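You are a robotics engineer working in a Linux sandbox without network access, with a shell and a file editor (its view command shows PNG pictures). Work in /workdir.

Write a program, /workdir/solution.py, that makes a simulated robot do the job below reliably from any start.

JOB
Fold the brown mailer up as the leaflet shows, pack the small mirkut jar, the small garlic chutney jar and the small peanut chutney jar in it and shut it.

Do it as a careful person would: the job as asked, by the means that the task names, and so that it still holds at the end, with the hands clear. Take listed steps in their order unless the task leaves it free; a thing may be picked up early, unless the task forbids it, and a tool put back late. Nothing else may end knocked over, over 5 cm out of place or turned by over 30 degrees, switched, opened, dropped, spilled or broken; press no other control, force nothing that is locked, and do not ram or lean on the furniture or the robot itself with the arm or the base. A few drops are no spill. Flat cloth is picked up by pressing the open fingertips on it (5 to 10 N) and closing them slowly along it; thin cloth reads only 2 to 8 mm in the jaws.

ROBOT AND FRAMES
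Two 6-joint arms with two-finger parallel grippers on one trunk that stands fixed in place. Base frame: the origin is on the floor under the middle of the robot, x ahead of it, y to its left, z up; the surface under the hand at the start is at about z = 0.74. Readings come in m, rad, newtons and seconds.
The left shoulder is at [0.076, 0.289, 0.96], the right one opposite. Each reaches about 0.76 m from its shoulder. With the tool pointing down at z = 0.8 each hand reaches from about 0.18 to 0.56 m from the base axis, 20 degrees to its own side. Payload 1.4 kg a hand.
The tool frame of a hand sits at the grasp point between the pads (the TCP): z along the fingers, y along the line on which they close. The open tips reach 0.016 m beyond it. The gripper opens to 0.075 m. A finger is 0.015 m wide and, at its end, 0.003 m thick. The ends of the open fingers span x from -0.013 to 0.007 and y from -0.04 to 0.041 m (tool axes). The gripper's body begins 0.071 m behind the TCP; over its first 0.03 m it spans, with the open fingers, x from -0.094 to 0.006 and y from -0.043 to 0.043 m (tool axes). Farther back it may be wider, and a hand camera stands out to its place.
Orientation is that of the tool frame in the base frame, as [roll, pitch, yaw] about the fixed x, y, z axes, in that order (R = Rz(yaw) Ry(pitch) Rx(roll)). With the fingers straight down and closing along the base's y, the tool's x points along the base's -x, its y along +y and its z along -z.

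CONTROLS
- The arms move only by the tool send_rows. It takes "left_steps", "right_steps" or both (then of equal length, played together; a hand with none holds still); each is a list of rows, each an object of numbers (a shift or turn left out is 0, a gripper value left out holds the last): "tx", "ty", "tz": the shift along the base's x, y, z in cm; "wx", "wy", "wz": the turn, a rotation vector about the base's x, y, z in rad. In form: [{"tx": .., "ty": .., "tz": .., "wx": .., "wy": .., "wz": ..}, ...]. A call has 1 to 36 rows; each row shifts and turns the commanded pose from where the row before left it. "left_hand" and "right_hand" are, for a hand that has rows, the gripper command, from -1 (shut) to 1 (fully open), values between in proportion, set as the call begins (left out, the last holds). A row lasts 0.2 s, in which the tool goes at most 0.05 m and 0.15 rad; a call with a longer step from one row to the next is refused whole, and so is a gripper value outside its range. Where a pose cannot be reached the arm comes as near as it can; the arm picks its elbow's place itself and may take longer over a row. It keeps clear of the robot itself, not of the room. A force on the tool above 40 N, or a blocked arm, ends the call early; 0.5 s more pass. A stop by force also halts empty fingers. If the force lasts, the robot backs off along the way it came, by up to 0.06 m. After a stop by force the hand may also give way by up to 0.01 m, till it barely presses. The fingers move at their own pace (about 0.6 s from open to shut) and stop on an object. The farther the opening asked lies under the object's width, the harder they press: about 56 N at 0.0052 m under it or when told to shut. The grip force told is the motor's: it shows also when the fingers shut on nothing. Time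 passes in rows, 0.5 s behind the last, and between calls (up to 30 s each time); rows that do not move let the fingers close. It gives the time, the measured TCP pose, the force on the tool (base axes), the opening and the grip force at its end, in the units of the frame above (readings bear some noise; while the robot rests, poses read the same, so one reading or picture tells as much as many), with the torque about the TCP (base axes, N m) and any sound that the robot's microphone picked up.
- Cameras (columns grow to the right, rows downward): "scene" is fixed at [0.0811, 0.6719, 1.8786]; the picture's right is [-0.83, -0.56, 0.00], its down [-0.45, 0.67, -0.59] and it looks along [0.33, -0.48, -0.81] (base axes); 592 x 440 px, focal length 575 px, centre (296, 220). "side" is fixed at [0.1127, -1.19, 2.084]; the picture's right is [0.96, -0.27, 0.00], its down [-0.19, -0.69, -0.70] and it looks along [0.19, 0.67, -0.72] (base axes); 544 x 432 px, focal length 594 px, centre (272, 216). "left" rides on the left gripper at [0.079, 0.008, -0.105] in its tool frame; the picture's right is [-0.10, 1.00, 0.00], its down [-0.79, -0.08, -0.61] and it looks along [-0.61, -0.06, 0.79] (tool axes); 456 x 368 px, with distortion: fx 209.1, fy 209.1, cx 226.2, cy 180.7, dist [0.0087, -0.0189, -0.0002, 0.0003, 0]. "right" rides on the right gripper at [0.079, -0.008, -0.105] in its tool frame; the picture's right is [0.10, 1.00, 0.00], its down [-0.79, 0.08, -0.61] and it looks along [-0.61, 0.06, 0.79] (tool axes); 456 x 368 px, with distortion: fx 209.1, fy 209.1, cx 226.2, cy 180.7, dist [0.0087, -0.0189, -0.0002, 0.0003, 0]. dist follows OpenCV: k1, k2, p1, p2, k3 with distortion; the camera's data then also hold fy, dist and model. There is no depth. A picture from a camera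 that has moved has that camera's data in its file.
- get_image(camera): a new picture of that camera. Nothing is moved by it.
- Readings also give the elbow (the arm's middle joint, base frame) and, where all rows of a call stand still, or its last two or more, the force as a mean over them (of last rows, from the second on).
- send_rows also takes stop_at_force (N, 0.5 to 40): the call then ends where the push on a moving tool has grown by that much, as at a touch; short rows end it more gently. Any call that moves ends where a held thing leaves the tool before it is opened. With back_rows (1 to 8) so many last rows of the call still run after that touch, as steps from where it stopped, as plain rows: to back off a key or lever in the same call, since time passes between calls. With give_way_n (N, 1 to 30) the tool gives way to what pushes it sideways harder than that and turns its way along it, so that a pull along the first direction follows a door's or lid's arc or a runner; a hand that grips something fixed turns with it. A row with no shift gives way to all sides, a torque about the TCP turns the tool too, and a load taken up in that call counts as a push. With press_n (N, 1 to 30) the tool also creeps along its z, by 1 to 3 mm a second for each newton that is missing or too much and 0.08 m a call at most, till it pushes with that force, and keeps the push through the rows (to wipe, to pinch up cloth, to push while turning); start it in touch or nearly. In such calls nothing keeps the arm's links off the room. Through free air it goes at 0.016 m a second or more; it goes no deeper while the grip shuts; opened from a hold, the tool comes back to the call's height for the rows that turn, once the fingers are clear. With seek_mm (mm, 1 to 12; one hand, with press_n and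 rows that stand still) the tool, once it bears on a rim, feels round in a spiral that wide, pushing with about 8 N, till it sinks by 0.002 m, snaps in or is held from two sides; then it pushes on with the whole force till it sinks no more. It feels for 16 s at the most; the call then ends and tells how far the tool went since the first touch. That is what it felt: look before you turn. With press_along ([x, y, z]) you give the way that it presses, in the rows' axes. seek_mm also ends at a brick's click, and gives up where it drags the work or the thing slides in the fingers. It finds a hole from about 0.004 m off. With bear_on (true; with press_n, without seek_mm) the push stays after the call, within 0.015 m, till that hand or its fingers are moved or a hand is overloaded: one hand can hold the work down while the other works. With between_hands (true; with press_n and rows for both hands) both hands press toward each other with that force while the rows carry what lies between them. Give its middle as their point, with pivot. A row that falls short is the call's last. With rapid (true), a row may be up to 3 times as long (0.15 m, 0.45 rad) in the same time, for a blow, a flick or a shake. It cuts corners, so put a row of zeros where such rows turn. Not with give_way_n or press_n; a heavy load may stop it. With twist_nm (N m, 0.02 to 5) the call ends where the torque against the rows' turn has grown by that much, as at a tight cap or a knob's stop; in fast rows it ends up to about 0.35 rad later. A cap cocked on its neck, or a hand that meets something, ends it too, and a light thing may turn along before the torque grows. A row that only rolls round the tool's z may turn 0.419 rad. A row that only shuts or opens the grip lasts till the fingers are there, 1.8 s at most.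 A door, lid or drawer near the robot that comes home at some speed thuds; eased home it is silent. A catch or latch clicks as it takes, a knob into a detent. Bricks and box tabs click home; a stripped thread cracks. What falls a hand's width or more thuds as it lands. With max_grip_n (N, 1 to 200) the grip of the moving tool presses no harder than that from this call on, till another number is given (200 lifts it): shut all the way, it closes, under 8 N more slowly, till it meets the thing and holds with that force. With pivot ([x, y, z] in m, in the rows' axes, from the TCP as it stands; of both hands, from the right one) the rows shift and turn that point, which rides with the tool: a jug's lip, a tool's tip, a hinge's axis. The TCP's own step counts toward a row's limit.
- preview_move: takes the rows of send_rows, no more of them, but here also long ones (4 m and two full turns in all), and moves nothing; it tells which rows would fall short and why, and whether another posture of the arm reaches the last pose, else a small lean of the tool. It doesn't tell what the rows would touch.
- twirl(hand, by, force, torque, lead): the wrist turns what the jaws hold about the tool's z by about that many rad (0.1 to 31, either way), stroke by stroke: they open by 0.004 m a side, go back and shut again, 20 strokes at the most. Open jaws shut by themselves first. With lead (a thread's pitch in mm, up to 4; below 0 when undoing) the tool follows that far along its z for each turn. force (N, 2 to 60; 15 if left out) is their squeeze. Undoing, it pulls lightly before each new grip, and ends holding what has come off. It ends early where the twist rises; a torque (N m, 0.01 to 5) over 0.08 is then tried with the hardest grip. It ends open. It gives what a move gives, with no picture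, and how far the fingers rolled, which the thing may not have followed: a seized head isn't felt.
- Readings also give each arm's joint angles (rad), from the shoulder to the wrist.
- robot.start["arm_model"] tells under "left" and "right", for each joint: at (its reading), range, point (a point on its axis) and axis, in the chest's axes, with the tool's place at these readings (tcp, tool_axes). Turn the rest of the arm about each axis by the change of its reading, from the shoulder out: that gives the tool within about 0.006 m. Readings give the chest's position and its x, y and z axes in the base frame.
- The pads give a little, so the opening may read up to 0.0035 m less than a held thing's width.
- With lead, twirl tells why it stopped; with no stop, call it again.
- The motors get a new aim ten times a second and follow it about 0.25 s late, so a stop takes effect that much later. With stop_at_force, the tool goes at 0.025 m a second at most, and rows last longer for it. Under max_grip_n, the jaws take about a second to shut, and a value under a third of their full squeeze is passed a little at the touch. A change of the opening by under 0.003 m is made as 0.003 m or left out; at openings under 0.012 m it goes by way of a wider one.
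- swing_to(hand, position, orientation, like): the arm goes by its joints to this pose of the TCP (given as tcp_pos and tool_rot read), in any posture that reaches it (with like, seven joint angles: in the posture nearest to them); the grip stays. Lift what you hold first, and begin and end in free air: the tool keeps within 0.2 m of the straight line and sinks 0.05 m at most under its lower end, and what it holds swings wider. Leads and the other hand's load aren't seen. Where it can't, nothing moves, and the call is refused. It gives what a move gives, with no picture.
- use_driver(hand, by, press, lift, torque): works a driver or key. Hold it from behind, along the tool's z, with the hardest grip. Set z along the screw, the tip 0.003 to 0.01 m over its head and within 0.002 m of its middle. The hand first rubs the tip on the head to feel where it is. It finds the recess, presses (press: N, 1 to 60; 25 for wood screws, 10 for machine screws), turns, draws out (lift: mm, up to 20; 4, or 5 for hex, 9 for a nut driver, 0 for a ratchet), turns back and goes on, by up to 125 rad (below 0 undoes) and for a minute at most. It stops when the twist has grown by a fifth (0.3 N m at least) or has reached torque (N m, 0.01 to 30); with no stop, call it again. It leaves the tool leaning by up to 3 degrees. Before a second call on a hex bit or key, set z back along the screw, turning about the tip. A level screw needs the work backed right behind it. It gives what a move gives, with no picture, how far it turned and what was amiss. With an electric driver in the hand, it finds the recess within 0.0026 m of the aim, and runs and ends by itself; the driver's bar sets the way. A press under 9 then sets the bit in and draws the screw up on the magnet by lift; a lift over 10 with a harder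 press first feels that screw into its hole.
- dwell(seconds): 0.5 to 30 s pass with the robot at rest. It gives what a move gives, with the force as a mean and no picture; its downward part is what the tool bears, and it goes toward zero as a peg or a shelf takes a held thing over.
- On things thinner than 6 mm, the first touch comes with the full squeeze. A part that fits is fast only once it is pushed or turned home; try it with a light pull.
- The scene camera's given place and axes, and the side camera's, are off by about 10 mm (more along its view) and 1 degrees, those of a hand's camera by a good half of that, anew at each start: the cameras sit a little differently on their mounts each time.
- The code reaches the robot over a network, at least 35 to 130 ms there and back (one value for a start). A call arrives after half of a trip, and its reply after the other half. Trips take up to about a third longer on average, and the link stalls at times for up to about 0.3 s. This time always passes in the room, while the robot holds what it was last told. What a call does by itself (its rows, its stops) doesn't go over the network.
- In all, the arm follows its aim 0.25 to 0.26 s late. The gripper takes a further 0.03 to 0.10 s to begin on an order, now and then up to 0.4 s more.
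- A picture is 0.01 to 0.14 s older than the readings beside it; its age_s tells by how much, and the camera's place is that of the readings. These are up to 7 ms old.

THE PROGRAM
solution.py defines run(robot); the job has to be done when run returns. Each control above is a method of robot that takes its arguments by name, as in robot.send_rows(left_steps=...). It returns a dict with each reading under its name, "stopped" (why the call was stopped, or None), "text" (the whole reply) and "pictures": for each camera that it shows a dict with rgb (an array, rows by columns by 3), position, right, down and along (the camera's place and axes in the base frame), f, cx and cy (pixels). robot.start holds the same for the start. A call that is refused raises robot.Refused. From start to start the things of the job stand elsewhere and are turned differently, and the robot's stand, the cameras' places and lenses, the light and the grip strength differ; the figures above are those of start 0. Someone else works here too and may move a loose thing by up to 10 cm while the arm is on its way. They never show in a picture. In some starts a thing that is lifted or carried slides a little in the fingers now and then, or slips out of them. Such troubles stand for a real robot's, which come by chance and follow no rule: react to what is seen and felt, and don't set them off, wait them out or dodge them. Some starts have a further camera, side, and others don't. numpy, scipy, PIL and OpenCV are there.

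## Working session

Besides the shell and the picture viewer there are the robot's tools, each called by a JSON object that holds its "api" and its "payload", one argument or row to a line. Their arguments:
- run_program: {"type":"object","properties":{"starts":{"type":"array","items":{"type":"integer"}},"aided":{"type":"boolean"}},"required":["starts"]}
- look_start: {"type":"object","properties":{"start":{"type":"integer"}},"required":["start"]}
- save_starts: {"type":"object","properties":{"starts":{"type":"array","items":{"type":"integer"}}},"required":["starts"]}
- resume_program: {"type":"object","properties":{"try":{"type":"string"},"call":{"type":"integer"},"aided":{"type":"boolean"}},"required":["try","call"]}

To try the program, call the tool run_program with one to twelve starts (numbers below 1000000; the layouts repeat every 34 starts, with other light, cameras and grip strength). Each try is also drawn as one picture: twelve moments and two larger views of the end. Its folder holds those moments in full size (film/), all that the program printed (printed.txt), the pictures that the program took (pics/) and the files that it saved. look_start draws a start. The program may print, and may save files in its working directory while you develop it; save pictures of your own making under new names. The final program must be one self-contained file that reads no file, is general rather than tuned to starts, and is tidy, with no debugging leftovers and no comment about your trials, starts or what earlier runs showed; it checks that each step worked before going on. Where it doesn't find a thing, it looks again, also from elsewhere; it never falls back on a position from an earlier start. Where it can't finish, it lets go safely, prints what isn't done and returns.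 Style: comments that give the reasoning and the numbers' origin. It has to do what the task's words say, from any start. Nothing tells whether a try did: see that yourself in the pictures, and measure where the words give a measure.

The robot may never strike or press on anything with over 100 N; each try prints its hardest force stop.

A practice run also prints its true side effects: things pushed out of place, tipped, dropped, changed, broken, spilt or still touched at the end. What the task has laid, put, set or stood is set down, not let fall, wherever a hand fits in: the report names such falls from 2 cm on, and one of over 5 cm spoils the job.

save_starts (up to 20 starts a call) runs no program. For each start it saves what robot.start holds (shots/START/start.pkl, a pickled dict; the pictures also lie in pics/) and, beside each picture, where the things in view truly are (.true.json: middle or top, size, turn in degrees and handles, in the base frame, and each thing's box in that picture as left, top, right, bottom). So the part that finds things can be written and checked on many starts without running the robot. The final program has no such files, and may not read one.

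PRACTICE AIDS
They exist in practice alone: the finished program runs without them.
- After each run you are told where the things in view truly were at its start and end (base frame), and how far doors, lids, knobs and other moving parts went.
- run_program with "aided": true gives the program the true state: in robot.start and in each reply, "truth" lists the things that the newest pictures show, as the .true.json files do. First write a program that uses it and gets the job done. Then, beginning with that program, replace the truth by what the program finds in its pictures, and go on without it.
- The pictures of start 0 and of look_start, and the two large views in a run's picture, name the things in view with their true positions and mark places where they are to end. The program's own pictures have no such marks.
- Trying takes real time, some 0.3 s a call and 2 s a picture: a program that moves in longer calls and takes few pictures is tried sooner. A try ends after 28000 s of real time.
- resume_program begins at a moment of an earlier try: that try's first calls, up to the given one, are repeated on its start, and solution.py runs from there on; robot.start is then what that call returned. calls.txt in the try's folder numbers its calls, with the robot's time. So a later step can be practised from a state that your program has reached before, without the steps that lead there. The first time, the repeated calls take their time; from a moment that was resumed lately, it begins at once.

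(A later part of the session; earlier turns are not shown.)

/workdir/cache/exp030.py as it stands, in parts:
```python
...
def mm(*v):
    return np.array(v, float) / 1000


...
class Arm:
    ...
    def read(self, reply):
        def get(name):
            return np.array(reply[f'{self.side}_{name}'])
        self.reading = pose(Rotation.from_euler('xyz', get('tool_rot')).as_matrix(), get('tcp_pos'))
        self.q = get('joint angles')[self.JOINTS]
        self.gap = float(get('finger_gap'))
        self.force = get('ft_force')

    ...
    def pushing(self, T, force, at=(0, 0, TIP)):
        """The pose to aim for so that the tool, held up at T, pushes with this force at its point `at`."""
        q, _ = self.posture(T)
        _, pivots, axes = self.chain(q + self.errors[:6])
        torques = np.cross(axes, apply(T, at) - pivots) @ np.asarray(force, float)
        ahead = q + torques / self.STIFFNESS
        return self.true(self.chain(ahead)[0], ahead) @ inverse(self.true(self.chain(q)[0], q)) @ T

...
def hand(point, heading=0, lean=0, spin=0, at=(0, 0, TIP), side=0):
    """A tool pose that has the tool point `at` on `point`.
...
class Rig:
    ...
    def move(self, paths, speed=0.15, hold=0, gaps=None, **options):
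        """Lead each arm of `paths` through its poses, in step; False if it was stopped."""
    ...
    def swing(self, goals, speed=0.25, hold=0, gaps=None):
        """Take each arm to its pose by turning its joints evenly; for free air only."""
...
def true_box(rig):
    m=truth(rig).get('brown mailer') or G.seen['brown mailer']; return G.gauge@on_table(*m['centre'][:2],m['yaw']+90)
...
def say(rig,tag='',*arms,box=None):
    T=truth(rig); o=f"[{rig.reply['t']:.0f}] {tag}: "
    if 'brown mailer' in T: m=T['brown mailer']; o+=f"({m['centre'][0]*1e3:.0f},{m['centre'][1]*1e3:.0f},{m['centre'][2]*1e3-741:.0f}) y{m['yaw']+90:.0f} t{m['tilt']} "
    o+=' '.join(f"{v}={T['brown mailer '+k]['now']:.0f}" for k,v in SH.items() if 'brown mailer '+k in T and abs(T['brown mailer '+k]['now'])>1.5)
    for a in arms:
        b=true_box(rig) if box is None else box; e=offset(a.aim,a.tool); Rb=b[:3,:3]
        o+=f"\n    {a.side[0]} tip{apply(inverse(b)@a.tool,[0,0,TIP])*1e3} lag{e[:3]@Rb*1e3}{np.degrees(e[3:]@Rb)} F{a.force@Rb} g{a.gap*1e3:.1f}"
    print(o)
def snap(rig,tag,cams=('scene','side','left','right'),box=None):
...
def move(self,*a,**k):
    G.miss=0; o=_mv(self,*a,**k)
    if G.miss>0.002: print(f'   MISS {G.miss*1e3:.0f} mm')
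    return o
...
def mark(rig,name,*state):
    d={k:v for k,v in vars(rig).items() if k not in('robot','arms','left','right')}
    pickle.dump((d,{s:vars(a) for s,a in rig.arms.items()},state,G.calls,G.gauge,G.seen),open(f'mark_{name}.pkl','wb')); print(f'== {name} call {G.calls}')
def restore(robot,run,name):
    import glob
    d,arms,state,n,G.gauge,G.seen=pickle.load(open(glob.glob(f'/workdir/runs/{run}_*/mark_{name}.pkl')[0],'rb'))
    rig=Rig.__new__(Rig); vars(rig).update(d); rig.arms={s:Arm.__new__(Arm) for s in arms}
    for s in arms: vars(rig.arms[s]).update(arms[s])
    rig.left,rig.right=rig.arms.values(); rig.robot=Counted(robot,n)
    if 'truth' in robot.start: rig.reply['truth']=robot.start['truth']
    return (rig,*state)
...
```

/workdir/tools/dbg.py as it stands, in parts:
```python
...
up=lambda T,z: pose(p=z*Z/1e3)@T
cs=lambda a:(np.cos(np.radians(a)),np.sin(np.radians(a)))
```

```bash
cd /workdir; cat tools/dbg.py tools/off.py tools/mk.sh tools/sheet.py; echo ------; cat cache/exp030.py; echo -----; tail -50 solution.py
```

```text
# ---------------------------------------------------------------- DEV ONLY
import pickle, os, time
np.set_printoptions(precision=1,suppress=True,linewidth=200)
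SH={'front wall':'F','back wall':'B','right front ear':'rfe','left front ear':'lfe','right back ear':'rbe','left back ear':'lbe','right outer wall':'rO','right wall top':'rT','right inner wall':'rI','left outer wall':'lO','left wall top':'lT','left inner wall':'lI','lid':'L','right lid wing':'rW','left lid wing':'lW','tuck flap':'T'}
LONG={'F':'front','B':'back','rfe':'right front ear','lfe':'left front ear','rbe':'right back ear','lbe':'left back ear','rO':'right outer','rT':'right rim','rI':'right inner','lO':'left outer','lT':'left rim','lI':'left inner','L':'lid','rW':'right wing','lW':'left wing','T':'tuck'}
class G: n=0; gauge=np.eye(4); ang={}; seen={}
_take=Rig.take
def take(self,reply):
    _take(self,reply)
    for t in reply.get('truth',[]): G.seen[t['name']]=t
    extra={k:v for k,v in reply.items() if not any(k.endswith(e) for e in ('stopped','so far','text','_pos','_rot','force','moment','_gap','angles','elbow','z of','position','axes','truth','pictures','arm_model')) and k!='t'}
    if extra: print('   extra',extra)
    if reply.get('stopped'): print('   STOP',reply['stopped'])
Rig.take=take
def truth(rig): return {t['name']:t for t in rig.reply.get('truth',[])}
def true_box(rig):
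    m=truth(rig).get('brown mailer') or G.seen['brown mailer']; return G.gauge@on_table(*m['centre'][:2],m['yaw']+90)
def true_angles(rig): return {LONG[v]:G.seen['brown mailer '+k]['now'] for k,v in SH.items() if 'brown mailer '+k in G.seen}
def say(rig,tag='',*arms,box=None):
    T=truth(rig); o=f"[{rig.reply['t']:.0f}] {tag}: "
    if 'brown mailer' in T: m=T['brown mailer']; o+=f"({m['centre'][0]*1e3:.0f},{m['centre'][1]*1e3:.0f},{m['centre'][2]*1e3-741:.0f}) y{m['yaw']+90:.0f} t{m['tilt']} "
    o+=' '.join(f"{v}{'=' if 'brown mailer '+k in T else '~'}{G.seen['brown mailer '+k]['now']:.0f}" for k,v in SH.items() if 'brown mailer '+k in G.seen and abs(G.seen['brown mailer '+k]['now'])>1.5)
    for a in arms:
        b=true_box(rig) if box is None else box; e=offset(a.aim,a.tool); Rb=b[:3,:3]
        o+=f"\n    {a.side[0]} tip{apply(inverse(b)@a.tool,[0,0,TIP])*1e3} lag{e[:3]@Rb*1e3}{np.degrees(e[3:]@Rb)} F{a.force@Rb} g{a.gap*1e3:.1f}"
    print(o)
def snap(rig,tag,cams=('scene','side','left','right'),box=None):
    out={};Ts={}
    for c in cams:
        if c not in rig.fixed and c not in rig.arms: continue
        r=rig.robot.get_image(camera=c); out[c]=r['pictures'][c]; Ts[c]=rig.fixed[c] if c in rig.fixed else rig.arms[c].tool@rig.arms[c].mount
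        if 'truth' in r:
            rig.reply['truth']=r['truth']
            for t in r['truth']: G.seen[t['name']]=t
    d=dict(pics=out,Ts=Ts,last={k:v for k,v in rig.reply.items() if k!='pictures'},tools={s:(a.tool,a.gap) for s,a in rig.arms.items()},gauge=G.gauge,ang=true_angles(rig))
    if box is not None: d['centre']=box[:3,3]+[0,0,.04]; d['box']=box
    elif G.seen: d['box']=true_box(rig)
    pickle.dump(d,open(f'snap_{G.n:02d}_{tag.replace(" ","_")}.pkl','wb')); G.n+=1
def startno(): return os.getcwd().split('start')[-1].split('_')[0]
def setup(robot):
    "calibrated rig, cached per start"
    robot=Counted(robot); rig=Rig(robot); rig.take(robot.start); f=f'/workdir/cache/cal{startno()}.pkl'
    if os.path.exists(f):
        box,rig.fixed,c=pickle.load(open(f,'rb'))
        for s,a in rig.arms.items(): a.errors,a.mount,a.sightings=c[s]
    else:
        box=calibrate(rig); data=(box,rig.fixed,{s:(a.errors,a.mount,a.sightings) for s,a in rig.arms.items()})
        pickle.dump(data,open('cal.pkl','wb'))
        try: pickle.dump(data,open(f,'wb'))
        except OSError as e: print(e)
        for a in rig.arms.values(): print(a.side,len(a.sightings),np.degrees(a.errors[:6]),a.errors[6:9]*1e3,np.degrees(a.errors[9:]))
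    if 'truth' in robot.start:
        m=[t for t in robot.start['truth'] if t['name']=='brown mailer'][0]; G.gauge=box@inverse(on_table(*m['centre'][:2],m['yaw']+90))
    return rig,box

_cf=Arm.command_for
def command_for(self,T,q):
    o=_cf(self,T,q); G.miss=max(getattr(G,'miss',0),o[2]); return o
Arm.command_for=command_for
_mv=Rig.move
def move(self,*a,**k):
    G.miss=0; o=_mv(self,*a,**k)
    if G.miss>0.002: print(f'   MISS {G.miss*1e3:.0f} mm')
    return o
Rig.move=move


# ---- collision cloud of a hand (tool frame) and arm
from scipy.spatial import cKDTree, ConvexHull
def _hull(P,step=.006):
    P=np.array(P,float)/1e3; out=[]
    for s in ConvexHull(P).simplices:
        a,b,c=P[s]; n=int(max(np.linalg.norm(b-a),np.linalg.norm(c-a),np.linalg.norm(c-b))/step)+1
        out+=[a+(b-a)*i/n+(c-a)*j/n for i in range(n+1) for j in range(n+1-i)]
    return np.unique(np.round(np.array(out)/.002),axis=0)*.002
_F=_hull([(x,y,z) for x0,x1,t,z in((-6,7,2.7,16),(-25,7,7.4,-11),(-41,7,17,-34),(-55,7,21,-46),(-94,7,23,-64)) for x in(x0,x1) for y in(0,t)])
_c=[(np.cos(a),np.sin(a)) for a in np.arange(0,6.28,.524)]
_B=np.vstack([_hull([(x,y,z) for x in(-94,6) for y in(-45,45) for z in(-68,-101)]),_hull([(-44+34*c,34*s,z) for c,s in _c for z in(-101,-200)]),
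   _hull([(x,y,z) for x in(72,98) for y in(-20,20) for z in(-97,-124)]),_hull([(x,y,z) for x in(0,80) for y in(-6,6) for z in(-110,-124)])])
def cloud(arm,T,gap,q=None):
    P=apply(T,np.vstack([_B,_F+[0,gap/2,0],(_F+[0,gap/2,0])*[1,-1,1]]))
    if q is not None:
        _,pv,ax=arm.chain(q); j4=apply(T,mm(-44,0,-166)); ex=[]
        for a,b,r in((pv[2],pv[3],.035),(pv[3],j4,.042)):
            u=unit(np.cross(b-a,[.3,.5,.8])); v=np.cross(unit(b-a),u)
            ex+=[a+(b-a)*t+r*(c*u+s*v) for t in np.linspace(-.1,1.1,16) for c,s in _c]
        out=-np.cross(ax[3],unit(j4-pv[3])); v=np.cross(out,ax[3])
        ex+=[j4+out*t+r*(c*ax[3]+s*v) for t,r in((.03,.038),(.045,.038),(.06,.038),(.075,.038),(.088,.038),(.1,.034),(.103,.018)) for c,s in _c]
        P=np.vstack([P,ex])
    return P
def deck(P): return np.maximum(P[:,0]-.15,P[:,2]-.845).min()
def clear(A,B): return cKDTree(A).query(B,distance_upper_bound=.2)[0].min()
_play=Rig.play
def play(self,plans,gaps,options):
    t0=time.process_time(); n=len(next(iter(plans.values()))); worst=(1,0); low=dk=1
    if getattr(G,'check',True):
      for i in sorted(set(list(range(n-1,0,-4)))):
        C=[]
        for a in (self.left,self.right):
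            c,q=plans[a][i] if a in plans else (a.command,a.command_q); C.append(cloud(a,c,gaps.get(a,a.gap),q))
            T=a.true(c,q); T[2,3]+=max(0,TABLE-apply(T,[0,0,TIP])[2]); low=min(low,apply(T,_B)[:,2].min()-TABLE)
        dk=min(dk,deck(C[0]),deck(C[1]))
        worst=min(worst,(clear(C[0][::3],C[1][::3]),i))
      if worst[0]<.008: print(f'   CLOSE hands {worst[0]*1e3:.0f} mm at row {worst[1]}/{n}')
      if dk<.01: print(f'   DECK {dk*1e3:.0f} mm')
      if low<.012: print(f'   LOW body {low*1e3:.0f} mm')
    o=_play(self,plans,gaps,options)
    G.log=getattr(G,'log',[])+[(a.side,a.command_q,a.q,a.force,np.array(self.reply[a.side+'_moment'])) for a in plans]; pickle.dump(G.log,open('log.pkl','wb'))
    return o
Rig.play=play

# ---- checkpoints: mark(job,'name') saves; resume('RUN','name') restores when run through resume_program
class Counted:
    def __init__(s,r,n=0): s._r=r; G.calls=n; s.start=r.start; s.Refused=r.Refused
    def __getattr__(s,k):
        f=getattr(s._r,k)
        def g(*a,**kw): G.calls+=1; return f(*a,**kw)
        return g
def mark(rig,name,*state):
    d={k:v for k,v in vars(rig).items() if k not in('robot','arms','left','right')}
    pickle.dump((d,{s:vars(a) for s,a in rig.arms.items()},state,G.calls,G.gauge,G.seen),open(f'mark_{name}.pkl','wb')); print(f'== {name} call {G.calls}')
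def restore(robot,run,name):
    import glob
    d,arms,state,n,G.gauge,G.seen=pickle.load(open(glob.glob(f'/workdir/runs/{run}_*/mark_{name}.pkl')[0],'rb'))
    rig=Rig.__new__(Rig); vars(rig).update(d); rig.arms={s:Arm.__new__(Arm) for s in arms}
    for s in arms: vars(rig.arms[s]).update(arms[s])
    rig.left,rig.right=rig.arms.values(); rig.robot=Counted(robot,n)
    if 'truth' in robot.start: rig.reply['truth']=robot.start['truth']
    return (rig,*state)
up=lambda T,z: pose(p=z*Z/1e3)@T
cs=lambda a:(np.cos(np.radians(a)),np.sin(np.radians(a)))
exec(open('/workdir/tools/lib.py').read()); exec(open('/workdir/tools/dbg.py').read())
class FR: start=shot(0)[0]
rig=Rig(FR); L,R=rig.left,rig.right
BOXES=[on_table(*b) for b in((.39,.12,0),(.43,.12,0),(.39,.18,0))]
def chk(tag,gl=0,gr=0,fl=None,fr=None,**P):
    o=tag+': '
    for b in BOXES:
        C=[];C0=[]
        for k,T in P.items():
            a=L if k=='l' else R; f=fl if k=='l' else fr; W=b@T if f is None else a.pushing(b@T,f); q,m=a.posture(W); mg=np.minimum(q-a.limits[:,0],a.limits[:,1]-q); 
            o+=f"{k}:"+(f"MISS{m*1e3:.0f}" if m>1e-3 else f"j{mg.argmin()+1}={np.degrees(mg.min()):.0f}")+' '; C.append(cloud(a,W,gl if k=='l' else gr,q)); C0.append(cloud(a,b@T,gl if k=='l' else gr,a.posture(b@T)[0]))
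        dk=min(map(deck,C))
        if dk<.02: o+=f'DECK{dk*1e3:.0f} '
        if len(C)==2: o+=f"d{clear(*C)*1e3:.0f}/{clear(*C0)*1e3:.0f} "
        o+='| '
    print(o,'low',[int(apply(T,_B)[:,2].min()*1e3) for T in P.values()])
def h(p,*a,**k): return hand(mm(*p),*a,**k)
def _fill(p):
    o=(p.outline[:,:2]*1e3).astype('f'); lo,hi=o.min(0),o.max(0)
    g=[(x,y) for x in np.arange(lo[0],hi[0],5) for y in np.arange(lo[1],hi[1],5) if cv2.pointPolygonTest(o,(float(x),float(y)),False)>=0]
    g+=[tuple(a+(b-a)*t) for a,b in zip(o,np.roll(o,-1,0)) for t in np.linspace(0,1,max(2,int(np.linalg.norm(b-a)/4)))]
    return np.array([mm(x,y,1.5) for x,y in g])
FILL={n:_fill(p) for n,p in PANELS.items()}; ABBR={v:k for k,v in LONG.items()}; ABBR['bottom']='base'
_chk=chk
def chk(tag,gl=0,gr=0,fl=None,fr=None,A=None,near=10,**P):
    _chk(tag,gl,gr,fl,fr,**P)
    if A is None: return
    fr_=fold({LONG[k]:v for k,v in A.items()}); b=BOXES[0]; o=''
    for k,T in P.items():
        a=L if k=='l' else R; C=apply(inverse(b),cloud(a,b@T,gl if k=='l' else gr,a.posture(b@T)[0])); nb,nf=len(_B),2*len(_F)
        for part,Q in (('body',C[:nb]),('finger',C[nb:nb+nf]),('arm',C[nb+nf:])):
            t=cKDTree(Q)
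            for n,F in FILL.items():
                W=apply(fr_[n],F); d,i=t.query(W,distance_upper_bound=near/1e3); j=d.argmin()
                if d[j]<1: o+=f" {k}.{part}-{ABBR[n]}:{d[j]*1e3:.0f}"+(f"@{apply(inverse(T),Q[i[j]])[2]*1e3-16:.0f}" if part=='finger' else '')
    print('      card',o)
#!/bin/bash
cd /workdir; cat src/*.py tools/dbg.py - > solution.py; python3 -m py_compile solution.py
"sheet.py RUN cams [idx range] : contact sheet of snaps -> v/s.png ; cam may be 'scene:zoom' (crop about box)"
import sys,glob,pickle,cv2,numpy as np
run=sorted(glob.glob(f'/workdir/runs/{sys.argv[1]}*'))[-1] if sys.argv[1]!='last' else sorted(glob.glob('/workdir/runs/*'))[-1]
cams=sys.argv[2].split(','); fs=sorted(glob.glob(run+'/snap_*.pkl'))
if len(sys.argv)>3 and sys.argv[3]!='all': fs=[fs[i] for i in eval('np.r_['+sys.argv[3]+']') if i<len(fs)]
cols=int(sys.argv[4]) if len(sys.argv)>4 else 4
W=int(sys.argv[5]) if len(sys.argv)>5 else 400
H=int(W*0.8); tiles=[]; c0=np.array([.4,.1,.77])
for f in fs:
    d=pickle.load(open(f,'rb'))
    for t in d['last'].get('truth',[]):
        if t['name']=='brown mailer': c0=np.array(t['centre'])+[0,0,.04]
    if 'centre' in d: c0=d['centre']
    for c in cams:
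        if c not in d['pics']: continue
        p=d['pics'][c]; im=p['rgb'][:,:,::-1]
        if c in('scene','side'):
            v=c0-p['position']; z=v@p['along']; u=p['cx']+p['f']*(v@p['right'])/z; w=p['cy']+p['f']*(v@p['down'])/z
            k=W/(p['f']*0.52/z); im=cv2.warpAffine(np.ascontiguousarray(im),np.array([[k,0,W/2-k*u],[0,k,H/2-k*w]]),(W,H),flags=cv2.INTER_CUBIC)
        else: im=cv2.resize(im[::-1,::-1],(W,H),interpolation=cv2.INTER_CUBIC)
        im=np.ascontiguousarray(im); cv2.putText(im,f.split('snap_')[1][:-4]+' '+c,(3,13),0,0.45,(0,255,255),1,cv2.LINE_AA); tiles.append(im)
while len(tiles)%cols: tiles.append(np.zeros_like(tiles[0]))
cv2.imwrite('/workdir/v/s.png',np.vstack([np.hstack(tiles[i:i+cols]) for i in range(0,len(tiles),cols)]))
------
"""Fold a flat roll-end mailer, pack three jars in it and shut it.

Lengths are in metres unless a name or comment says mm; angles that describe the
mailer or the lean of a hand are in degrees. Poses are 4 x 4 matrices.
"""
import cv2
import numpy as np
from scipy.optimize import least_squares
from scipy.spatial.transform import Rotation

X, Y, Z = np.eye(3)
TABLE = 0.74      # height of the work surface
ROW = 0.2         # seconds that a row of send_rows lasts
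MAX_GAP = 0.075   # the gripper's full opening
TIP = 0.016       # the fingertips reach this far beyond the TCP


class Unfinished(Exception):
    """A step could not be done; the text says which."""


# ---------------------------------------------------------------- geometry

def unit(v):
    v = np.asarray(v, float)
    return v / np.linalg.norm(v, axis=-1, keepdims=True)


def exp(w):
    """Rotation matrix of a rotation vector."""
    return cv2.Rodrigues(np.asarray(w, float))[0]


def log(R):
    """Rotation vector of a rotation matrix."""
    return Rotation.from_matrix(R[:3, :3]).as_rotvec()


def turn(axis, degrees):
    return exp(np.asarray(axis, float) * np.radians(degrees))


def pose(R=np.eye(3), p=(0, 0, 0)):
    T = np.eye(4)
    T[:3, :3], T[:3, 3] = R, p
    return T


def inverse(T):
    return pose(T[:3, :3].T, -T[:3, :3].T @ T[:3, 3])


def apply(T, points):
    return np.asarray(points, float) @ T[:3, :3].T + T[:3, 3]


def about(point, R):
    """The motion that turns by R about a point."""
    return pose(R, point - R @ point)


def nudged(T, x):
    """T shifted by x[:3] and turned in place by x[3:]."""
    return pose(exp(x[3:6]) @ T[:3, :3], T[:3, 3] + x[:3])


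def offset(A, B):
    """The six numbers by which B has to be nudged to become A."""
    return np.r_[A[:3, 3] - B[:3, 3], log(A[:3, :3] @ B[:3, :3].T)]


def on_table(x, y, yaw):
    return pose(turn(Z, yaw), (x, y, TABLE))


def yaw_of(T):
    return np.degrees(np.arctan2(T[1, 0], T[0, 0]))


def mm(*v):
    return np.array(v, float) / 1000


def ramp(v, low, high):
    return np.clip((v - low) / (high - low), 0, 1)


def jacobian(f, x, r):
    return np.column_stack([(f(x + 1e-5 * e) - r) / 1e-5 for e in np.eye(len(x))])


# ---------------------------------------------------------------- the mailer
# The mailer's frame has its origin under the middle of the bottom panel, x toward the
# lid, y to the left. All figures are the die-cut's dimensions in mm, as it lies flat.

CARD = 0.003  # thickness


class Panel:
    def __init__(self, parent, crease, outward, outline):
        self.parent = parent
        self.crease = mm(*crease, 1.5)       # creases run in the card's middle plane
        self.outward = np.asarray(outward, float)
        self.axis = np.cross(outward, Z)     # a positive angle folds the panel up
< truncated lines 298-813 >
...(view, yaw_of(box) + np.arange(-10, 11, 2))
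            begin = box @ inverse(seen) @ view.T
        sighting = sight_blank(view, box, begin)
        if sighting:
            arm.sightings.append((arm.reading, arm.q, *sighting))
            arm.calibrate()
    arm.mount = sight_fingers(pictures, arm.mount)
    arm.calibrate()
    return len(arm.sightings)


def calibrate(rig):
    """Bring both arms and the fixed cameras into one frame, that of the flat blank."""
    rig.move({arm: parked(arm) for arm in rig.arms.values()}, speed=0.22, hold=1)
    box = find_blank(rig)
    for camera in rig.fixed:
        view = rig.look(camera)
        seen, _ = search_blank(view, yaw_of(box) + np.arange(-6, 7, 1.5))
        sighting = sight_blank(view, box, box @ inverse(seen) @ view.T)
        if sighting:
            rig.fixed[camera] = sighting[0]
    for arm in rig.arms.values():
        calibrate_arm(rig, arm, box)
        rig.move({arm: parked(arm)}, speed=0.22)
    return box


# ---------------------------------------------------------------- DEV ONLY
import pickle, os, time
np.set_printoptions(precision=1,suppress=True,linewidth=200)
SH={'front wall':'F','back wall':'B','right front ear':'rfe','left front ear':'lfe','right back ear':'rbe','left back ear':'lbe','right outer wall':'rO','right wall top':'rT','right inner wall':'rI','left outer wall':'lO','left wall top':'lT','left inner wall':'lI','lid':'L','right lid wing':'rW','left lid wing':'lW','tuck flap':'T'}
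LONG={'F':'front','B':'back','rfe':'right front ear','lfe':'left front ear','rbe':'right back ear','lbe':'left back ear','rO':'right outer','rT':'right rim','rI':'right inner','lO':'left outer','lT':'left rim','lI':'left inner','L':'lid','rW':'right wing','lW':'left wing','T':'tuck'}
class G: n=0; gauge=np.eye(4); ang={}; seen={}
_take=Rig.take
def take(self,reply):
    _take(self,reply)
    for t in reply.get('truth',[]): G.seen[t['name']]=t
    extra={k:v for k,v in reply.items() if not any(k.endswith(e) for e in ('stopped','so far','text','_pos','_rot','force','moment','_gap','angles','elbow','z of','position','axes','truth','pictures','arm_model')) and k!='t'}
    if extra: print('   extra',extra)
    if reply.get('stopped'): print('   STOP',reply['stopped'])
Rig.take=take
def truth(rig): return {t['name']:t for t in rig.reply.get('truth',[])}
def true_box(rig):
    m=truth(rig).get('brown mailer') or G.seen['brown mailer']; return G.gauge@on_table(*m['centre'][:2],m['yaw']+90)
def true_angles(rig): return {LONG[v]:G.seen['brown mailer '+k]['now'] for k,v in SH.items() if 'brown mailer '+k in G.seen}
def say(rig,tag='',*arms,box=None):
    T=truth(rig); o=f"[{rig.reply['t']:.0f}] {tag}: "
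    if 'brown mailer' in T: m=T['brown mailer']; o+=f"({m['centre'][0]*1e3:.0f},{m['centre'][1]*1e3:.0f},{m['centre'][2]*1e3-741:.0f}) y{m['yaw']+90:.0f} t{m['tilt']} "
    o+=' '.join(f"{v}={T['brown mailer '+k]['now']:.0f}" for k,v in SH.items() if 'brown mailer '+k in T and abs(T['brown mailer '+k]['now'])>1.5)
    for a in arms:
        b=true_box(rig) if box is None else box; e=offset(a.aim,a.tool); Rb=b[:3,:3]
        o+=f"\n    {a.side[0]} tip{apply(inverse(b)@a.tool,[0,0,TIP])*1e3} lag{e[:3]@Rb*1e3}{np.degrees(e[3:]@Rb)} F{a.force@Rb} g{a.gap*1e3:.1f}"
    print(o)
def snap(rig,tag,cams=('scene','side','left','right'),box=None):
    out={};Ts={}
    for c in cams:
        if c not in rig.fixed and c not in rig.arms: continue
        r=rig.robot.get_image(camera=c); out[c]=r['pictures'][c]; Ts[c]=rig.fixed[c] if c in rig.fixed else rig.arms[c].tool@rig.arms[c].mount
        if 'truth' in r:
            rig.reply['truth']=r['truth']
            for t in r['truth']: G.seen[t['name']]=t
    d=dict(pics=out,Ts=Ts,last={k:v for k,v in rig.reply.items() if k!='pictures'},tools={s:(a.tool,a.gap) for s,a in rig.arms.items()},gauge=G.gauge,ang=true_angles(rig))
    if box is not None: d['centre']=box[:3,3]+[0,0,.04]; d['box']=box
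    elif G.seen: d['box']=true_box(rig)
    pickle.dump(d,open(f'snap_{G.n:02d}_{tag.replace(" ","_")}.pkl','wb')); G.n+=1
def startno(): return os.getcwd().split('start')[-1].split('_')[0]
def setup(robot):
    "calibrated rig, cached per start"
    robot=Counted(robot); rig=Rig(robot); rig.take(robot.start); f=f'/workdir/cache/cal{startno()}.pkl'
    if os.path.exists(f):
        box,rig.fixed,c=pickle.load(open(f,'rb'))
        for s,a in rig.arms.items(): a.errors,a.mount,a.sightings=c[s]
    else:
        box=calibrate(rig); data=(box,rig.fixed,{s:(a.errors,a.mount,a.sightings) for s,a in rig.arms.items()})
        pickle.dump(data,open('cal.pkl','wb'))
        try: pickle.dump(data,open(f,'wb'))
        except OSError as e: print(e)
        for a in rig.arms.values(): print(a.side,len(a.sightings),np.degrees(a.errors[:6]),a.errors[6:9]*1e3,np.degrees(a.errors[9:]))
    if 'truth' in robot.start:
        m=[t for t in robot.start['truth'] if t['name']=='brown mailer'][0]; G.gauge=box@inverse(on_table(*m['centre'][:2],m['yaw']+90))
    return rig,box

_cf=Arm.command_for
def command_for(self,T,q):
    o=_cf(self,T,q); G.miss=max(getattr(G,'miss',0),o[2]); return o
Arm.command_for=command_for
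_mv=Rig.move
def move(self,*a,**k):
    G.miss=0; o=_mv(self,*a,**k)
    if G.miss>0.002: print(f'   MISS {G.miss*1e3:.0f} mm')
    return o
Rig.move=move


# ---- collision cloud of a hand (tool frame) and arm
from scipy.spatial import cKDTree, ConvexHull
def _hull(P,step=.006):
    P=np.array(P,float)/1e3; out=[]
    for s in ConvexHull(P).simplices:
        a,b,c=P[s]; n=int(max(np.linalg.norm(b-a),np.linalg.norm(c-a),np.linalg.norm(c-b))/step)+1
        out+=[a+(b-a)*i/n+(c-a)*j/n for i in range(n+1) for j in range(n+1-i)]
    return np.unique(np.round(np.array(out)/.002),axis=0)*.002
_F=_hull([(x,y,z) for x0,x1,t,z in((-6,7,2.7,16),(-25,7,7.4,-11),(-41,7,17,-34),(-55,7,21,-46),(-94,7,23,-64)) for x in(x0,x1) for y in(0,t)])
_c=[(np.cos(a),np.sin(a)) for a in np.arange(0,6.28,.524)]
_B=np.vstack([_hull([(x,y,z) for x in(-94,6) for y in(-45,45) for z in(-68,-101)]),_hull([(-44+34*c,34*s,z) for c,s in _c for z in(-101,-200)]),
   _hull([(x,y,z) for x in(72,98) for y in(-20,20) for z in(-97,-124)]),_hull([(x,y,z) for x in(0,80) for y in(-6,6) for z in(-110,-124)])])
def cloud(arm,T,gap,q=None):
    P=apply(T,np.vstack([_B,_F+[0,gap/2,0],(_F+[0,gap/2,0])*[1,-1,1]]))
    if q is not None:
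        _,pv,ax=arm.chain(q); j4=apply(T,mm(-44,0,-166)); ex=[]
        for a,b,r in((pv[2],pv[3],.035),(pv[3],j4,.042)):
            u=unit(np.cross(b-a,[.3,.5,.8])); v=np.cross(unit(b-a),u)
            ex+=[a+(b-a)*t+r*(c*u+s*v) for t in np.linspace(-.1,1.1,16) for c,s in _c]
        out=-np.cross(ax[3],unit(j4-pv[3])); v=np.cross(out,ax[3])
        ex+=[j4+out*t+r*(c*ax[3]+s*v) for t,r in((.03,.038),(.045,.038),(.06,.038),(.075,.038),(.088,.038),(.1,.034),(.103,.018)) for c,s in _c]
        P=np.vstack([P,ex])
    return P
def deck(P): return np.maximum(P[:,0]-.15,P[:,2]-.845).min()
def clear(A,B): return cKDTree(A).query(B,distance_upper_bound=.2)[0].min()
_play=Rig.play
def play(self,plans,gaps,options):
    t0=time.process_time(); n=len(next(iter(plans.values()))); worst=(1,0); low=dk=1
    if getattr(G,'check',True):
      for i in sorted(set(list(range(n-1,0,-4)))):
        C=[]
        for a in (self.left,self.right):
            c,q=plans[a][i] if a in plans else (a.command,a.command_q); C.append(cloud(a,c,gaps.get(a,a.gap),q))
            T=a.true(c,q); T[2,3]+=max(0,TABLE-apply(T,[0,0,TIP])[2]); low=min(low,apply(T,_B)[:,2].min()-TABLE)
        dk=min(dk,deck(C[0]),deck(C[1]))
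        worst=min(worst,(clear(C[0][::3],C[1][::3]),i))
      if worst[0]<.008: print(f'   CLOSE hands {worst[0]*1e3:.0f} mm at row {worst[1]}/{n}')
      if dk<.01: print(f'   DECK {dk*1e3:.0f} mm')
      if low<.012: print(f'   LOW body {low*1e3:.0f} mm')
    o=_play(self,plans,gaps,options)
    G.log=getattr(G,'log',[])+[(a.side,a.command_q,a.q,a.force,np.array(self.reply[a.side+'_moment'])) for a in plans]; pickle.dump(G.log,open('log.pkl','wb'))
    return o
Rig.play=play

# ---- checkpoints: mark(job,'name') saves; resume('RUN','name') restores when run through resume_program
class Counted:
    def __init__(s,r,n=0): s._r=r; G.calls=n; s.start=r.start; s.Refused=r.Refused
    def __getattr__(s,k):
        f=getattr(s._r,k)
        def g(*a,**kw): G.calls+=1; return f(*a,**kw)
        return g
def mark(rig,name,*state):
    d={k:v for k,v in vars(rig).items() if k not in('robot','arms','left','right')}
    pickle.dump((d,{s:vars(a) for s,a in rig.arms.items()},state,G.calls,G.gauge,G.seen),open(f'mark_{name}.pkl','wb')); print(f'== {name} call {G.calls}')
def restore(robot,run,name):
    import glob
    d,arms,state,n,G.gauge,G.seen=pickle.load(open(glob.glob(f'/workdir/runs/{run}_*/mark_{name}.pkl')[0],'rb'))
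    rig=Rig.__new__(Rig); vars(rig).update(d); rig.arms={s:Arm.__new__(Arm) for s in arms}
    for s in arms: vars(rig.arms[s]).update(arms[s])
    rig.left,rig.right=rig.arms.values(); rig.robot=Counted(robot,n)
    if 'truth' in robot.start: rig.reply['truth']=robot.start['truth']
    return (rig,*state)
def run(robot):
    rig,box=setup(robot); L,R=rig.left,rig.right
    V=lambda *f: box[:3,:3]@np.array(f,float)
    H=lambda p,*a,**k: box@hand(mm(*p),*a,**k)
    up=lambda T,z: pose(p=z*Z/1e3)@T
    cs=lambda a:(np.cos(np.radians(a)),np.sin(np.radians(a)))
    pad=mm(0,27,16)
    hold=H((105,5,3),0,10,0,side=-30)
    W=lambda x,z,lean=5: H((x,-45,z),0,lean,90,at=pad,side=22)
    rig.swing({L:up(hold,50),R:W(-135,50)},gaps={L:0,R:.054})
    rig.move({L:up(hold,8),R:W(-133,10)},speed=.1)
    rig.move({L:hold,R:W(-133,2)},speed=.03)
    def arc(a,n,t,lean=5,r=180):
        c,s=cs(a)
        return R.pushing(W(56.5-r*c,r*s+2,lean),V(n*c+t*s,1,-n*s+t*c),pad)
    rig.move({L:L.pushing(hold,V(-7,-5,-28)),R:arc(0,0,-5)},speed=.06,hold=1); say(rig,'down',L)
    def d():
        A=true_angles(rig); b,f=np.radians([A['back'],A['front']]); e=113*np.sin(b)+67*np.sin(b+f)
        low=apply(inverse(box)@R.tool,[mm(-5.9,27,16),mm(7.3,27,16)])[:,2].min()*1e3
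        return f"{e:5.1f}/{e-low:4.1f} B{A['back']:.1f} F{A['front']:.1f}"
    rig.move({R:[arc(0,14,-6),arc(0,14,-1),arc(5,14,1),arc(14,14,2.5),arc(25,14,3)]},speed=.06,hold=10); print(d())
    rig.move({R:[W(-135,80),W(-138,12,18)]},speed=.12); print(d())
    rig.move({R:[W(-138,2,18),arc(0,0,-4,18),arc(0,8,-4,18),arc(0,8,-1,18)]},speed=.05); print(d())
    for a,n,t,lean,r in ((10,8,2,20,180),(20,7,3,25,178),(30,5,3,30,175),(40,2,2,35,165),(50,0,1,35,150),(55,0,1,35,145)):
        rig.move({R:arc(a,n,t,lean,r)},speed=.08); print(a,d())
    def G_(b,a,at=mm(0,0,16),side=22):
        return H((56.5-113*cs(b)[0]-32*cs(a)[0],-45,113*cs(b)[1]+32*cs(a)[1]),0,90-a,90,side=side,at=at)
    rig.move({R:G_(55,55,mm(0,12,16))},gaps={R:.024},speed=.05)
    rig.move({R:G_(55,55)},gaps={R:0},max_grip_n=25,speed=.02,hold=4); say(rig,'grip',R,box=box); snap(rig,'grip',('scene','side','right'))
    for b,a in ((45,75),(35,90),(30,100)):
        rig.move({R:G_(b,a)},speed=.08); say(rig,f'{b} {a}',R,box=box)
    hold2=H((25,15,3),0,5,0,side=-25)
    rig.move({L:[hold,up(hold,60)]},speed=.15); say(rig,'let',R,box=box)
    rig.move({R:[G_(15,100),G_(0,100)],L:[up(hold,70),up(hold2,60)]},speed=.1); say(rig,'flat',R,box=box); snap(rig,'flat',('scene','side'))
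    rig.move({L:up(hold2,10)},speed=.1)
    rig.move({L:[hold2,L.pushing(hold2,V(-2,-4,-18))]},speed=.04,hold=1); say(rig,'pressed',R,L,box=box)
    at=mm(0,15,16); F=lambda x,z,lean: H((x,-50,z),0,lean,90,at=at,side=28)
    rig.move({R:F(-54,45,0)},speed=.05,gaps={R:.03})
    for x,z,lean in ((-25,36,5),(-14,24,10)):
        rig.move({R:R.pushing(F(x,z,lean),V(3*z/50,0,-3*(x+56)/50),at)},speed=.08); say(rig,f'{x}',R,box=box)
    rig.move({R:[]},hold=15); say(rig,'held'); snap(rig,'held',('scene','side'))
    rig.move({R:[F(-45,60,5),F(-55,100,5)]},speed=.1,hold=2); say(rig,'free'); snap(rig,'free',('scene','side'))
    mark(rig,'front',box)
-----
    o=_play(self,plans,gaps,options)
    G.log=getattr(G,'log',[])+[(a.side,a.command_q,a.q,a.force,np.array(self.reply[a.side+'_moment'])) for a in plans]; pickle.dump(G.log,open('log.pkl','wb'))
    return o
Rig.play=play

# ---- checkpoints: mark(job,'name') saves; resume('RUN','name') restores when run through resume_program
class Counted:
    def __init__(s,r,n=0): s._r=r; G.calls=n; s.start=r.start; s.Refused=r.Refused
    def __getattr__(s,k):
        f=getattr(s._r,k)
        def g(*a,**kw): G.calls+=1; return f(*a,**kw)
        return g
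def mark(rig,name,*state):
    d={k:v for k,v in vars(rig).items() if k not in('robot','arms','left','right')}
    pickle.dump((d,{s:vars(a) for s,a in rig.arms.items()},state,G.calls,G.gauge,G.seen),open(f'mark_{name}.pkl','wb')); print(f'== {name} call {G.calls}')
def restore(robot,run,name):
    import glob
    d,arms,state,n,G.gauge,G.seen=pickle.load(open(glob.glob(f'/workdir/runs/{run}_*/mark_{name}.pkl')[0],'rb'))
    rig=Rig.__new__(Rig); vars(rig).update(d); rig.arms={s:Arm.__new__(Arm) for s in arms}
    for s in arms: vars(rig.arms[s]).update(arms[s])
    rig.left,rig.right=rig.arms.values(); rig.robot=Counted(robot,n)
    if 'truth' in robot.start: rig.reply['truth']=robot.start['truth']
    return (rig,*state)
up=lambda T,z: pose(p=z*Z/1e3)@T
cs=lambda a:(np.cos(np.radians(a)),np.sin(np.radians(a)))
def run(robot):
    rig,box=restore(robot,'030','front'); L,R=rig.left,rig.right
    box=true_box(rig)
    V=lambda *f: box[:3,:3]@np.array(f,float)
    H=lambda p,*a,**k: box@hand(mm(*p),*a,**k)
    hold=H((0,-58,3),0,12,90,side=15)
    B=lambda b,hd,lean,Yt=105,r=120: H((56.5+r*cs(b)[0]+7*cs(b)[1],Yt,r*cs(b)[1]),hd,lean,90)
    rig.move({R:[up(hold,90),up(hold,10)]},gaps={R:0},speed=.12)
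    rig.move({R:[hold,R.pushing(hold,V(1,2,-16))],L:[L.aim,H((25,15,3),0,5,0,side=-25)]},speed=.04)
    rig.move({L:H((15,60,110),0,5,0,side=-25)})
    rig.swing({L:up(B(5,-55,55,175),70)})
    rig.move({L:[B(5,-55,55,175),B(5,-55,55)]},speed=.1); say(rig,'under',L,R,box=box)
    for b,hd,lean in ((25,-60,55),(45,-65,55),(70,-70,55),(88,-75,55)):
        rig.move({L:B(b,hd,lean)},speed=.1); say(rig,f'b{b}')
    snap(rig,'p1',('scene','side'))
    rig.move({L:[B(65,-70,55),B(40,-65,55)]},speed=.12); say(rig,'back')
    hold2=H((0,-160,3),0,0,0,side=28)
    rig.move({R:[hold,up(hold,90),up(hold2,90),up(hold2,10)]},speed=.15); say(rig,'moved')
    rig.move({R:[hold2,R.pushing(hold2,V(0,4,-16))]},speed=.04)
    for b,hd,lean in ((70,-70,55),(95,-75,55),(120,-80,45),(135,-85,40),(146,-85,35)):
        rig.move({L:B(b,hd,lean)},speed=.1); say(rig,f'b{b}')
    rig.move({L:[]},hold=25); say(rig,'held',L,R,box=box); snap(rig,'held',('scene','side'))
    rig.move({L:[B(125,-80,45),B(100,-75,55),B(75,-70,55),B(75,-70,55,190)]},speed=.12,hold=2); say(rig,'free'); snap(rig,'free',('scene','side'))
    rig.move({R:[hold2,up(hold2,80)]},speed=.12,hold=2); say(rig,'off'); snap(rig,'off',('scene','side'))
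    mark(rig,'back',box)
```

```bash
cd /workdir; ls runs | tail -5; ls v; python3 tools/sheet.py 032 scene,side all 4 400; cat runs/032*/printed.txt | tail -30
```

```text
028_start0
029_start0
030_start0
031_start0
032_start0
all0.png
all1.png
all2.png
cal.pkl
left.png
right.png
s.png
scene.png
side.png
t.png
t2.png
tmpl.npy
[62] under: (390,117,0) y5 t0 F=76 B=21
    l tip[175.2 109.7   5.1] lag[ 1.4 -4.6  5.2][ 0.  -0.8 -0.5] F[ 1.2  3.1 -4.6] g0.0
    r tip[ -2.2 -58.2   1.9] lag[-34.2 -24.3 -50. ][-4.4  7.9 -0.3] F[-0.4 -0.7 15.1] g0.0
[64] b25: (392,116,0) y4 t0 F=76 B=33 lW=8
[65] b45: (394,116,2) y3 t1 F=76 B=46 lW=14
[66] b70: (393,116,0) y3 t0 F=76 B=16 lW=22
[67] b88: (393,116,0) y3 t0 F=76 B=16 lW=22
[69] back: (393,116,0) y3 t0 F=76 B=16 lW=22
[74] moved: (393,116,1) y3 t1 B=16 lW=22
[78] b70: (393,116,1) y3 t0 B=17 lW=22
[79] b95: (393,116,1) y3 t0 lW=22
[80] b120: (393,116,1) y3 t0 F=76
[81] b135: (393,116,1) y3 t0 F=76
[82] b146: (393,116,1) y3 t0 F=76
[88] held: (393,116,1) y3 t0 F=76
    l tip[-39.3 104.8  67.3] lag[ 0.2  0.2 -0.2][ 0.3 -0.3 -0.2] F[ 1.6  0.2 -0.8] g0.0
    r tip[  -0.2 -160.1    1.3] lag[-13.9 -14.3 -42.7][-5.6  0.4  1.5] F[ 0.5 -3.3 15.8] g0.0
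[92] free: (393,116,1) y3 t0 lW=22
[94] off: (396,117,17) y3 t17 F=76
== back call 64
```

View /workdir/v/s.png

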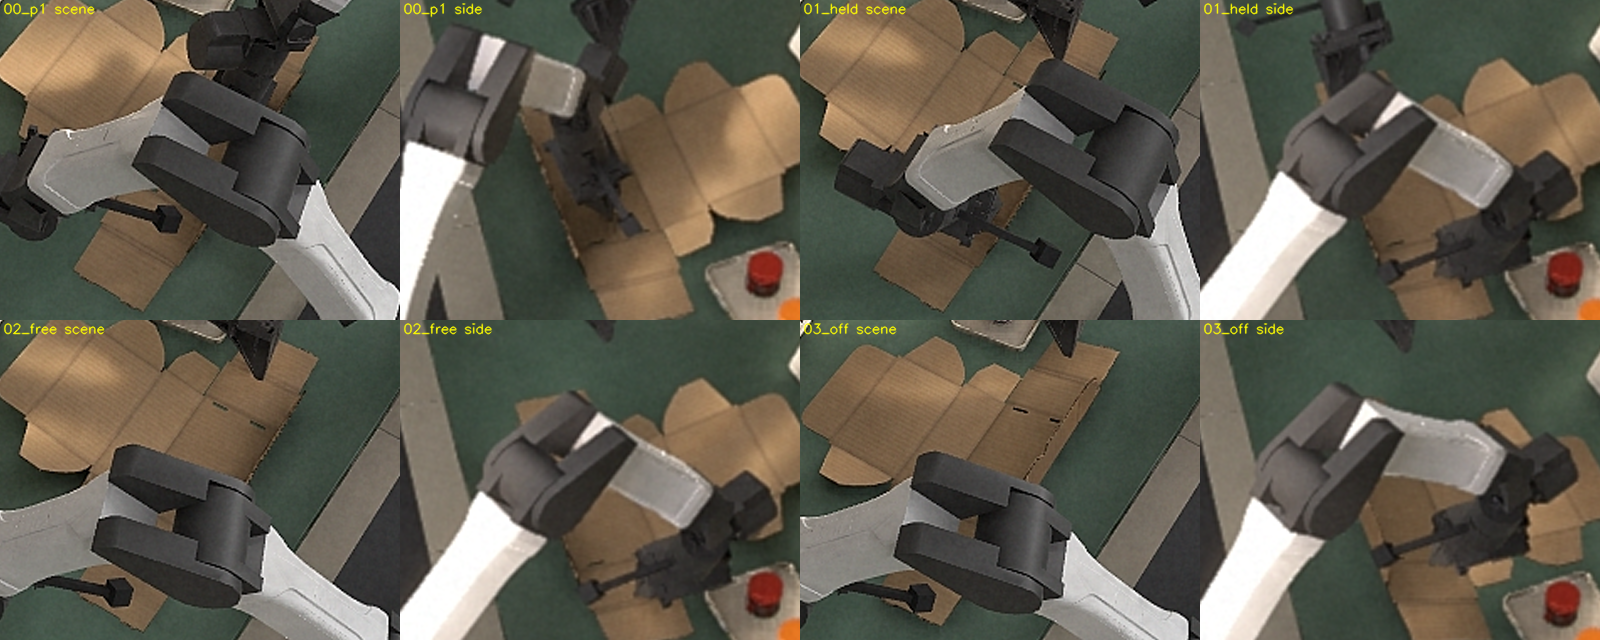

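```bash
cd /workdir; python3 - <<'E'
s=open('cache/exp030.py').read()
open('cache/exp030.py','w').write(s[s.index('def run(robot):'):])
E
tools/mk.sh <<'E'
def run(robot):
    rig,box=restore(robot,'030','front'); L,R=rig.left,rig.right
    box=true_box(rig)
    V=lambda *f: box[:3,:3]@np.array(f,float)
    H=lambda p,*a,**k: box@hand(mm(*p),*a,**k)
    hold=H((0,-58,3),0,12,90,side=15)
    B=lambda b,hd,lean,Yt=62,r=120: H((56.5+r*cs(b)[0]+7*cs(b)[1],Yt,r*cs(b)[1]),hd,lean,90)
    rig.move({R:[up(hold,90),up(hold,10)]},gaps={R:0},speed=.12)
    rig.move({R:[hold,R.pushing(hold,V(-1,2,-22))],L:[L.aim,H((25,15,3),0,5,0,side=-25)]},speed=.04)
    rig.move({L:H((15,60,110),0,5,0,side=-25)})
    rig.swing({L:up(B(5,-65,55,175),70)})
    rig.move({L:[B(5,-65,55,175),B(5,-65,58)]},speed=.1); say(rig,'under',L,R,box=box)
    for b,hd,lean in ((25,-70,65),(45,-75,70),(70,-85,65),(90,-90,55)):
        rig.move({L:B(b,hd,lean)},speed=.1); say(rig,f'b{b}')
    say(rig,'p1',L,R,box=box); snap(rig,'p1',('scene','side'))
    rig.move({L:[B(65,-85,65),B(40,-75,70)]},speed=.12); say(rig,'back')
    hold2=H((0,-160,3),0,0,0,side=28)
    rig.move({R:[hold,up(hold,90),up(hold2,90),up(hold2,10)]},speed=.15); say(rig,'moved')
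    rig.move({R:[hold2,R.pushing(hold2,V(0,4,-16))]},speed=.04)
    for b,hd,lean in ((70,-85,65),(95,-90,55),(120,-90,50),(135,-90,45),(146,-90,40)):
        rig.move({L:B(b,hd,lean)},speed=.1); say(rig,f'b{b}')
    rig.move({L:[]},hold=25); say(rig,'held',L,R,box=box); snap(rig,'held',('scene','side'))
    rig.move({L:[B(125,-90,50),B(100,-90,55),B(75,-85,65),B(75,-80,60,190)]},speed=.12,hold=2); say(rig,'free'); snap(rig,'free',('scene','side'))
    rig.move({R:[hold2,up(hold2,80)]},speed=.12,hold=2); say(rig,'off'); snap(rig,'off',('scene','side'))
    mark(rig,'back',box)
E
```

```text
(no output)
```

{"api": "resume_program", "payload": {
  "try": "030_start0",
  "call": 36,
  "aided": true
}}

```text
start 0: the program ran to its end; ended at 96 s after 28 calls; force stops 0; side effects: none; picture: runs/033_start0/film.png
truly, at the start (base frame, m): brown mailer middle [0.384, 0.118, 0.741], turned -84.0 degrees; small mirkut jar middle [0.551, -0.104, 0.766], turned -152.0 degrees; brown mailer inside top [0.388, 0.118, 0.743], turned -84.0 degrees; small garlic chutney jar middle [0.563, -0.185, 0.766], turned -152.0 degrees; small peanut chutney jar middle [0.575, -0.266, 0.766], turned -152.0 degrees; brown mailer front wall middle [0.295, 0.108, 0.741], turned to 0.0 degrees (shut 90.0, open 0.0); brown mailer right front ear middle [0.309, -0.011, 0.741], turned to -0.0 degrees (shut 90.0, open 0.0); brown mailer right outer wall middle [0.398, -0.014, 0.741], turned to -0.0 degrees (shut 90.0, open 0.0); brown mailer left front ear middle [0.283, 0.228, 0.741], turned to -0.0 degrees (shut 90.0, open 0.0); brown mailer right wall top middle [0.402, -0.05, 0.741], turned to 0.0 degrees (shut 90.0, open 0.0); brown mailer back wall middle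 [0.474, 0.127, 0.741], turned to -0.0 degrees (shut 90.0, open 0.0); brown mailer left outer wall middle [0.37, 0.249, 0.741], turned to -0.0 degrees (shut 90.0, open 0.0); brown mailer right back ear middle [0.485, 0.008, 0.741], turned to 0.0 degrees (shut 90.0, open 0.0); rice tin middle [0.365, -0.585, 0.762], turned -90.0 degrees; brown mailer right inner wall middle [0.406, -0.086, 0.741], turned to 0.0 degrees (shut 90.0, open 0.0); brown mailer left wall top middle [0.366, 0.286, 0.741], turned to 0.0 degrees (shut 90.0, open 0.0)
truly, at the end (base frame, m): brown mailer middle [0.408, 0.113, 0.768], turned -93.0 degrees; small mirkut jar middle [0.551, -0.104, 0.766], turned -152.0 degrees; brown mailer inside top [0.413, 0.113, 0.768], turned -93.0 degrees; small garlic chutney jar middle [0.563, -0.185, 0.766], turned -152.0 degrees; small peanut chutney jar middle [0.575, -0.266, 0.766], turned -152.0 degrees; brown mailer right front ear middle [0.359, -0.004, 0.826], turned to -0.4 degrees (shut 90.0, open 0.0); brown mailer right wall top middle [0.399, -0.055, 0.768], turned to 0.4 degrees (shut 90.0, open 0.0); brown mailer right outer wall middle [0.401, -0.019, 0.768], turned to 0.0 degrees (shut 90.0, open 0.0); brown mailer right inner wall middle [0.397, -0.092, 0.769], turned to 0.0 degrees (shut 90.0, open 0.0); brown mailer left inner wall middle [0.42, 0.318, 0.768], turned to -0.2 degrees (shut 90.0, open 0.0); brown mailer left wall top middle [0.418, 0.282, 0.768], turned to -0.2 degrees (shut 90.0, open 0.0); brown mailer right back ear middle [0.483, -0.011, 0.742], turned to 0.2 degrees (shut 90.0, open 0.0); brown mailer left front ear middle [0.373, 0.235, 0.826], turned to -0.6 degrees (shut 90.0, open 0.0); brown mailer left outer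 wall middle [0.416, 0.245, 0.768], turned to 0.2 degrees (shut 90.0, open 0.0); brown mailer left back ear middle [0.497, 0.228, 0.742], turned to 0.1 degrees (shut 90.0, open 0.0); brown mailer front wall middle [0.366, 0.116, 0.827], turned to 75.8 degrees (shut 90.0, open 0.0)
truly, parts that move: brown mailer front wall turns from 90 (shut) to 0 (open) degrees: 0 at the start, 0 to 76.1 on the way, 75.8 at the end; brown mailer right front ear turns from 90 (shut) to 0 (open) degrees: -0 at the start, -0.6 to -0 on the way, -0.4 at the end; brown mailer right outer wall turns from 90 (shut) to 0 (open) degrees: -0 at the start, -0 to 2.5 on the way, 0 at the end; brown mailer left front ear turns from 90 (shut) to 0 (open) degrees: -0 at the start, -0.6 to -0 on the way, -0.6 at the end; brown mailer right wall top turns from 90 (shut) to 0 (open) degrees: 0 at the start, 0 to 0.4 on the way, 0.4 at the end; brown mailer back wall turns from 90 (shut) to 0 (open) degrees: -0 at the start, -0 to 76.2 on the way, 27.2 at the end; brown mailer left outer wall turns from 90 (shut) to 0 (open) degrees: -0 at the start, -0 to 0.3 on the way, 0.2 at the end; brown mailer right back ear turns from 90 (shut) to 0 (open) degrees: 0 at the start, -1.3 to 0.2 on the way, 0.2 at the end
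[64] under: (399,115,0) y-1 t0 F=76 B=25 lW=4
    l tip[179.5  73.5   5.4] lag[ -2.5 -11.2   4.9][-0.8  0.3 -1.3] F[-0.3  3.   0.4] g0.0
    r tip[ -3.8 -61.   -0.2] lag[-66.2 -41.6 -69.1][-7.5 14.5 -0.4] F[-3.3 -2.6 22.5] g0.0
[65] b25: (401,114,0) y-2 t0 F=76 B=38 lW=7
[66] b45: (401,114,4) y-2 t2 F=76 B=49 rO=2 lW=12
[67] b70: (400,114,5) y-2 t3 F=76 B=74 rO=2 lW=16
[68] b90: (400,114,5) y-2 t2 F=76 B=76 rO=2 L=-4 lW=50
[68] p1: (400,114,5) y-2 t2 F=76 B=76 rO=2 L=-4 lW=50
    l tip[72.4 80.5 87.5] lag[ -8.5 -17.4  31.2][-6.1  2.4 -0.1] F[ 13.5   5.4 -10.3] g0.0
    r tip[ -4.2 -60.7   1.6] lag[-65.9 -41.9 -70.9][-7.5 14.4 -0.4] F[-1.1 -1.7 23.1] g0.0
[70] back: (401,113,0) y-3 t0 F=76 B=29 L=-2 lW=24
[76] moved: (401,113,1) y-3 t1 F~76 B=27 lW=24
[79] b70: (401,113,1) y-3 t0 F~76 B=27 lW=24
[80] b95: (401,113,1) y-3 t0 F~76 B=27 lW=24
[82] b120: (401,113,1) y-3 t0 F=76 B=27 lW~24
[83] b135: (401,113,1) y-3 t0 F=76 B~27 lW~24
[84] b146: (401,113,1) y-3 t0 F=76 B~27 lW~24
[89] held: (401,113,1) y-3 t0 F=76 B~27 lW~24
    l tip[-40.4  61.8  66.6] lag[1.2 0.2 0.6][ 0.1 -0.2  0.3] F[ 1.9  0.9 -1.2] g0.0
    r tip[  -2.7 -160.4    1.2] lag[-11.5 -13.9 -42.6][-5.6  0.1  1.2] F[ 0.7 -2.5 15.5] g0.0
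[93] free: (401,113,1) y-3 t0 F~76 B~27 lW=24
[96] off: (408,113,27) y-3 t28 F=76 B~27 lW~24
== back call 64
```

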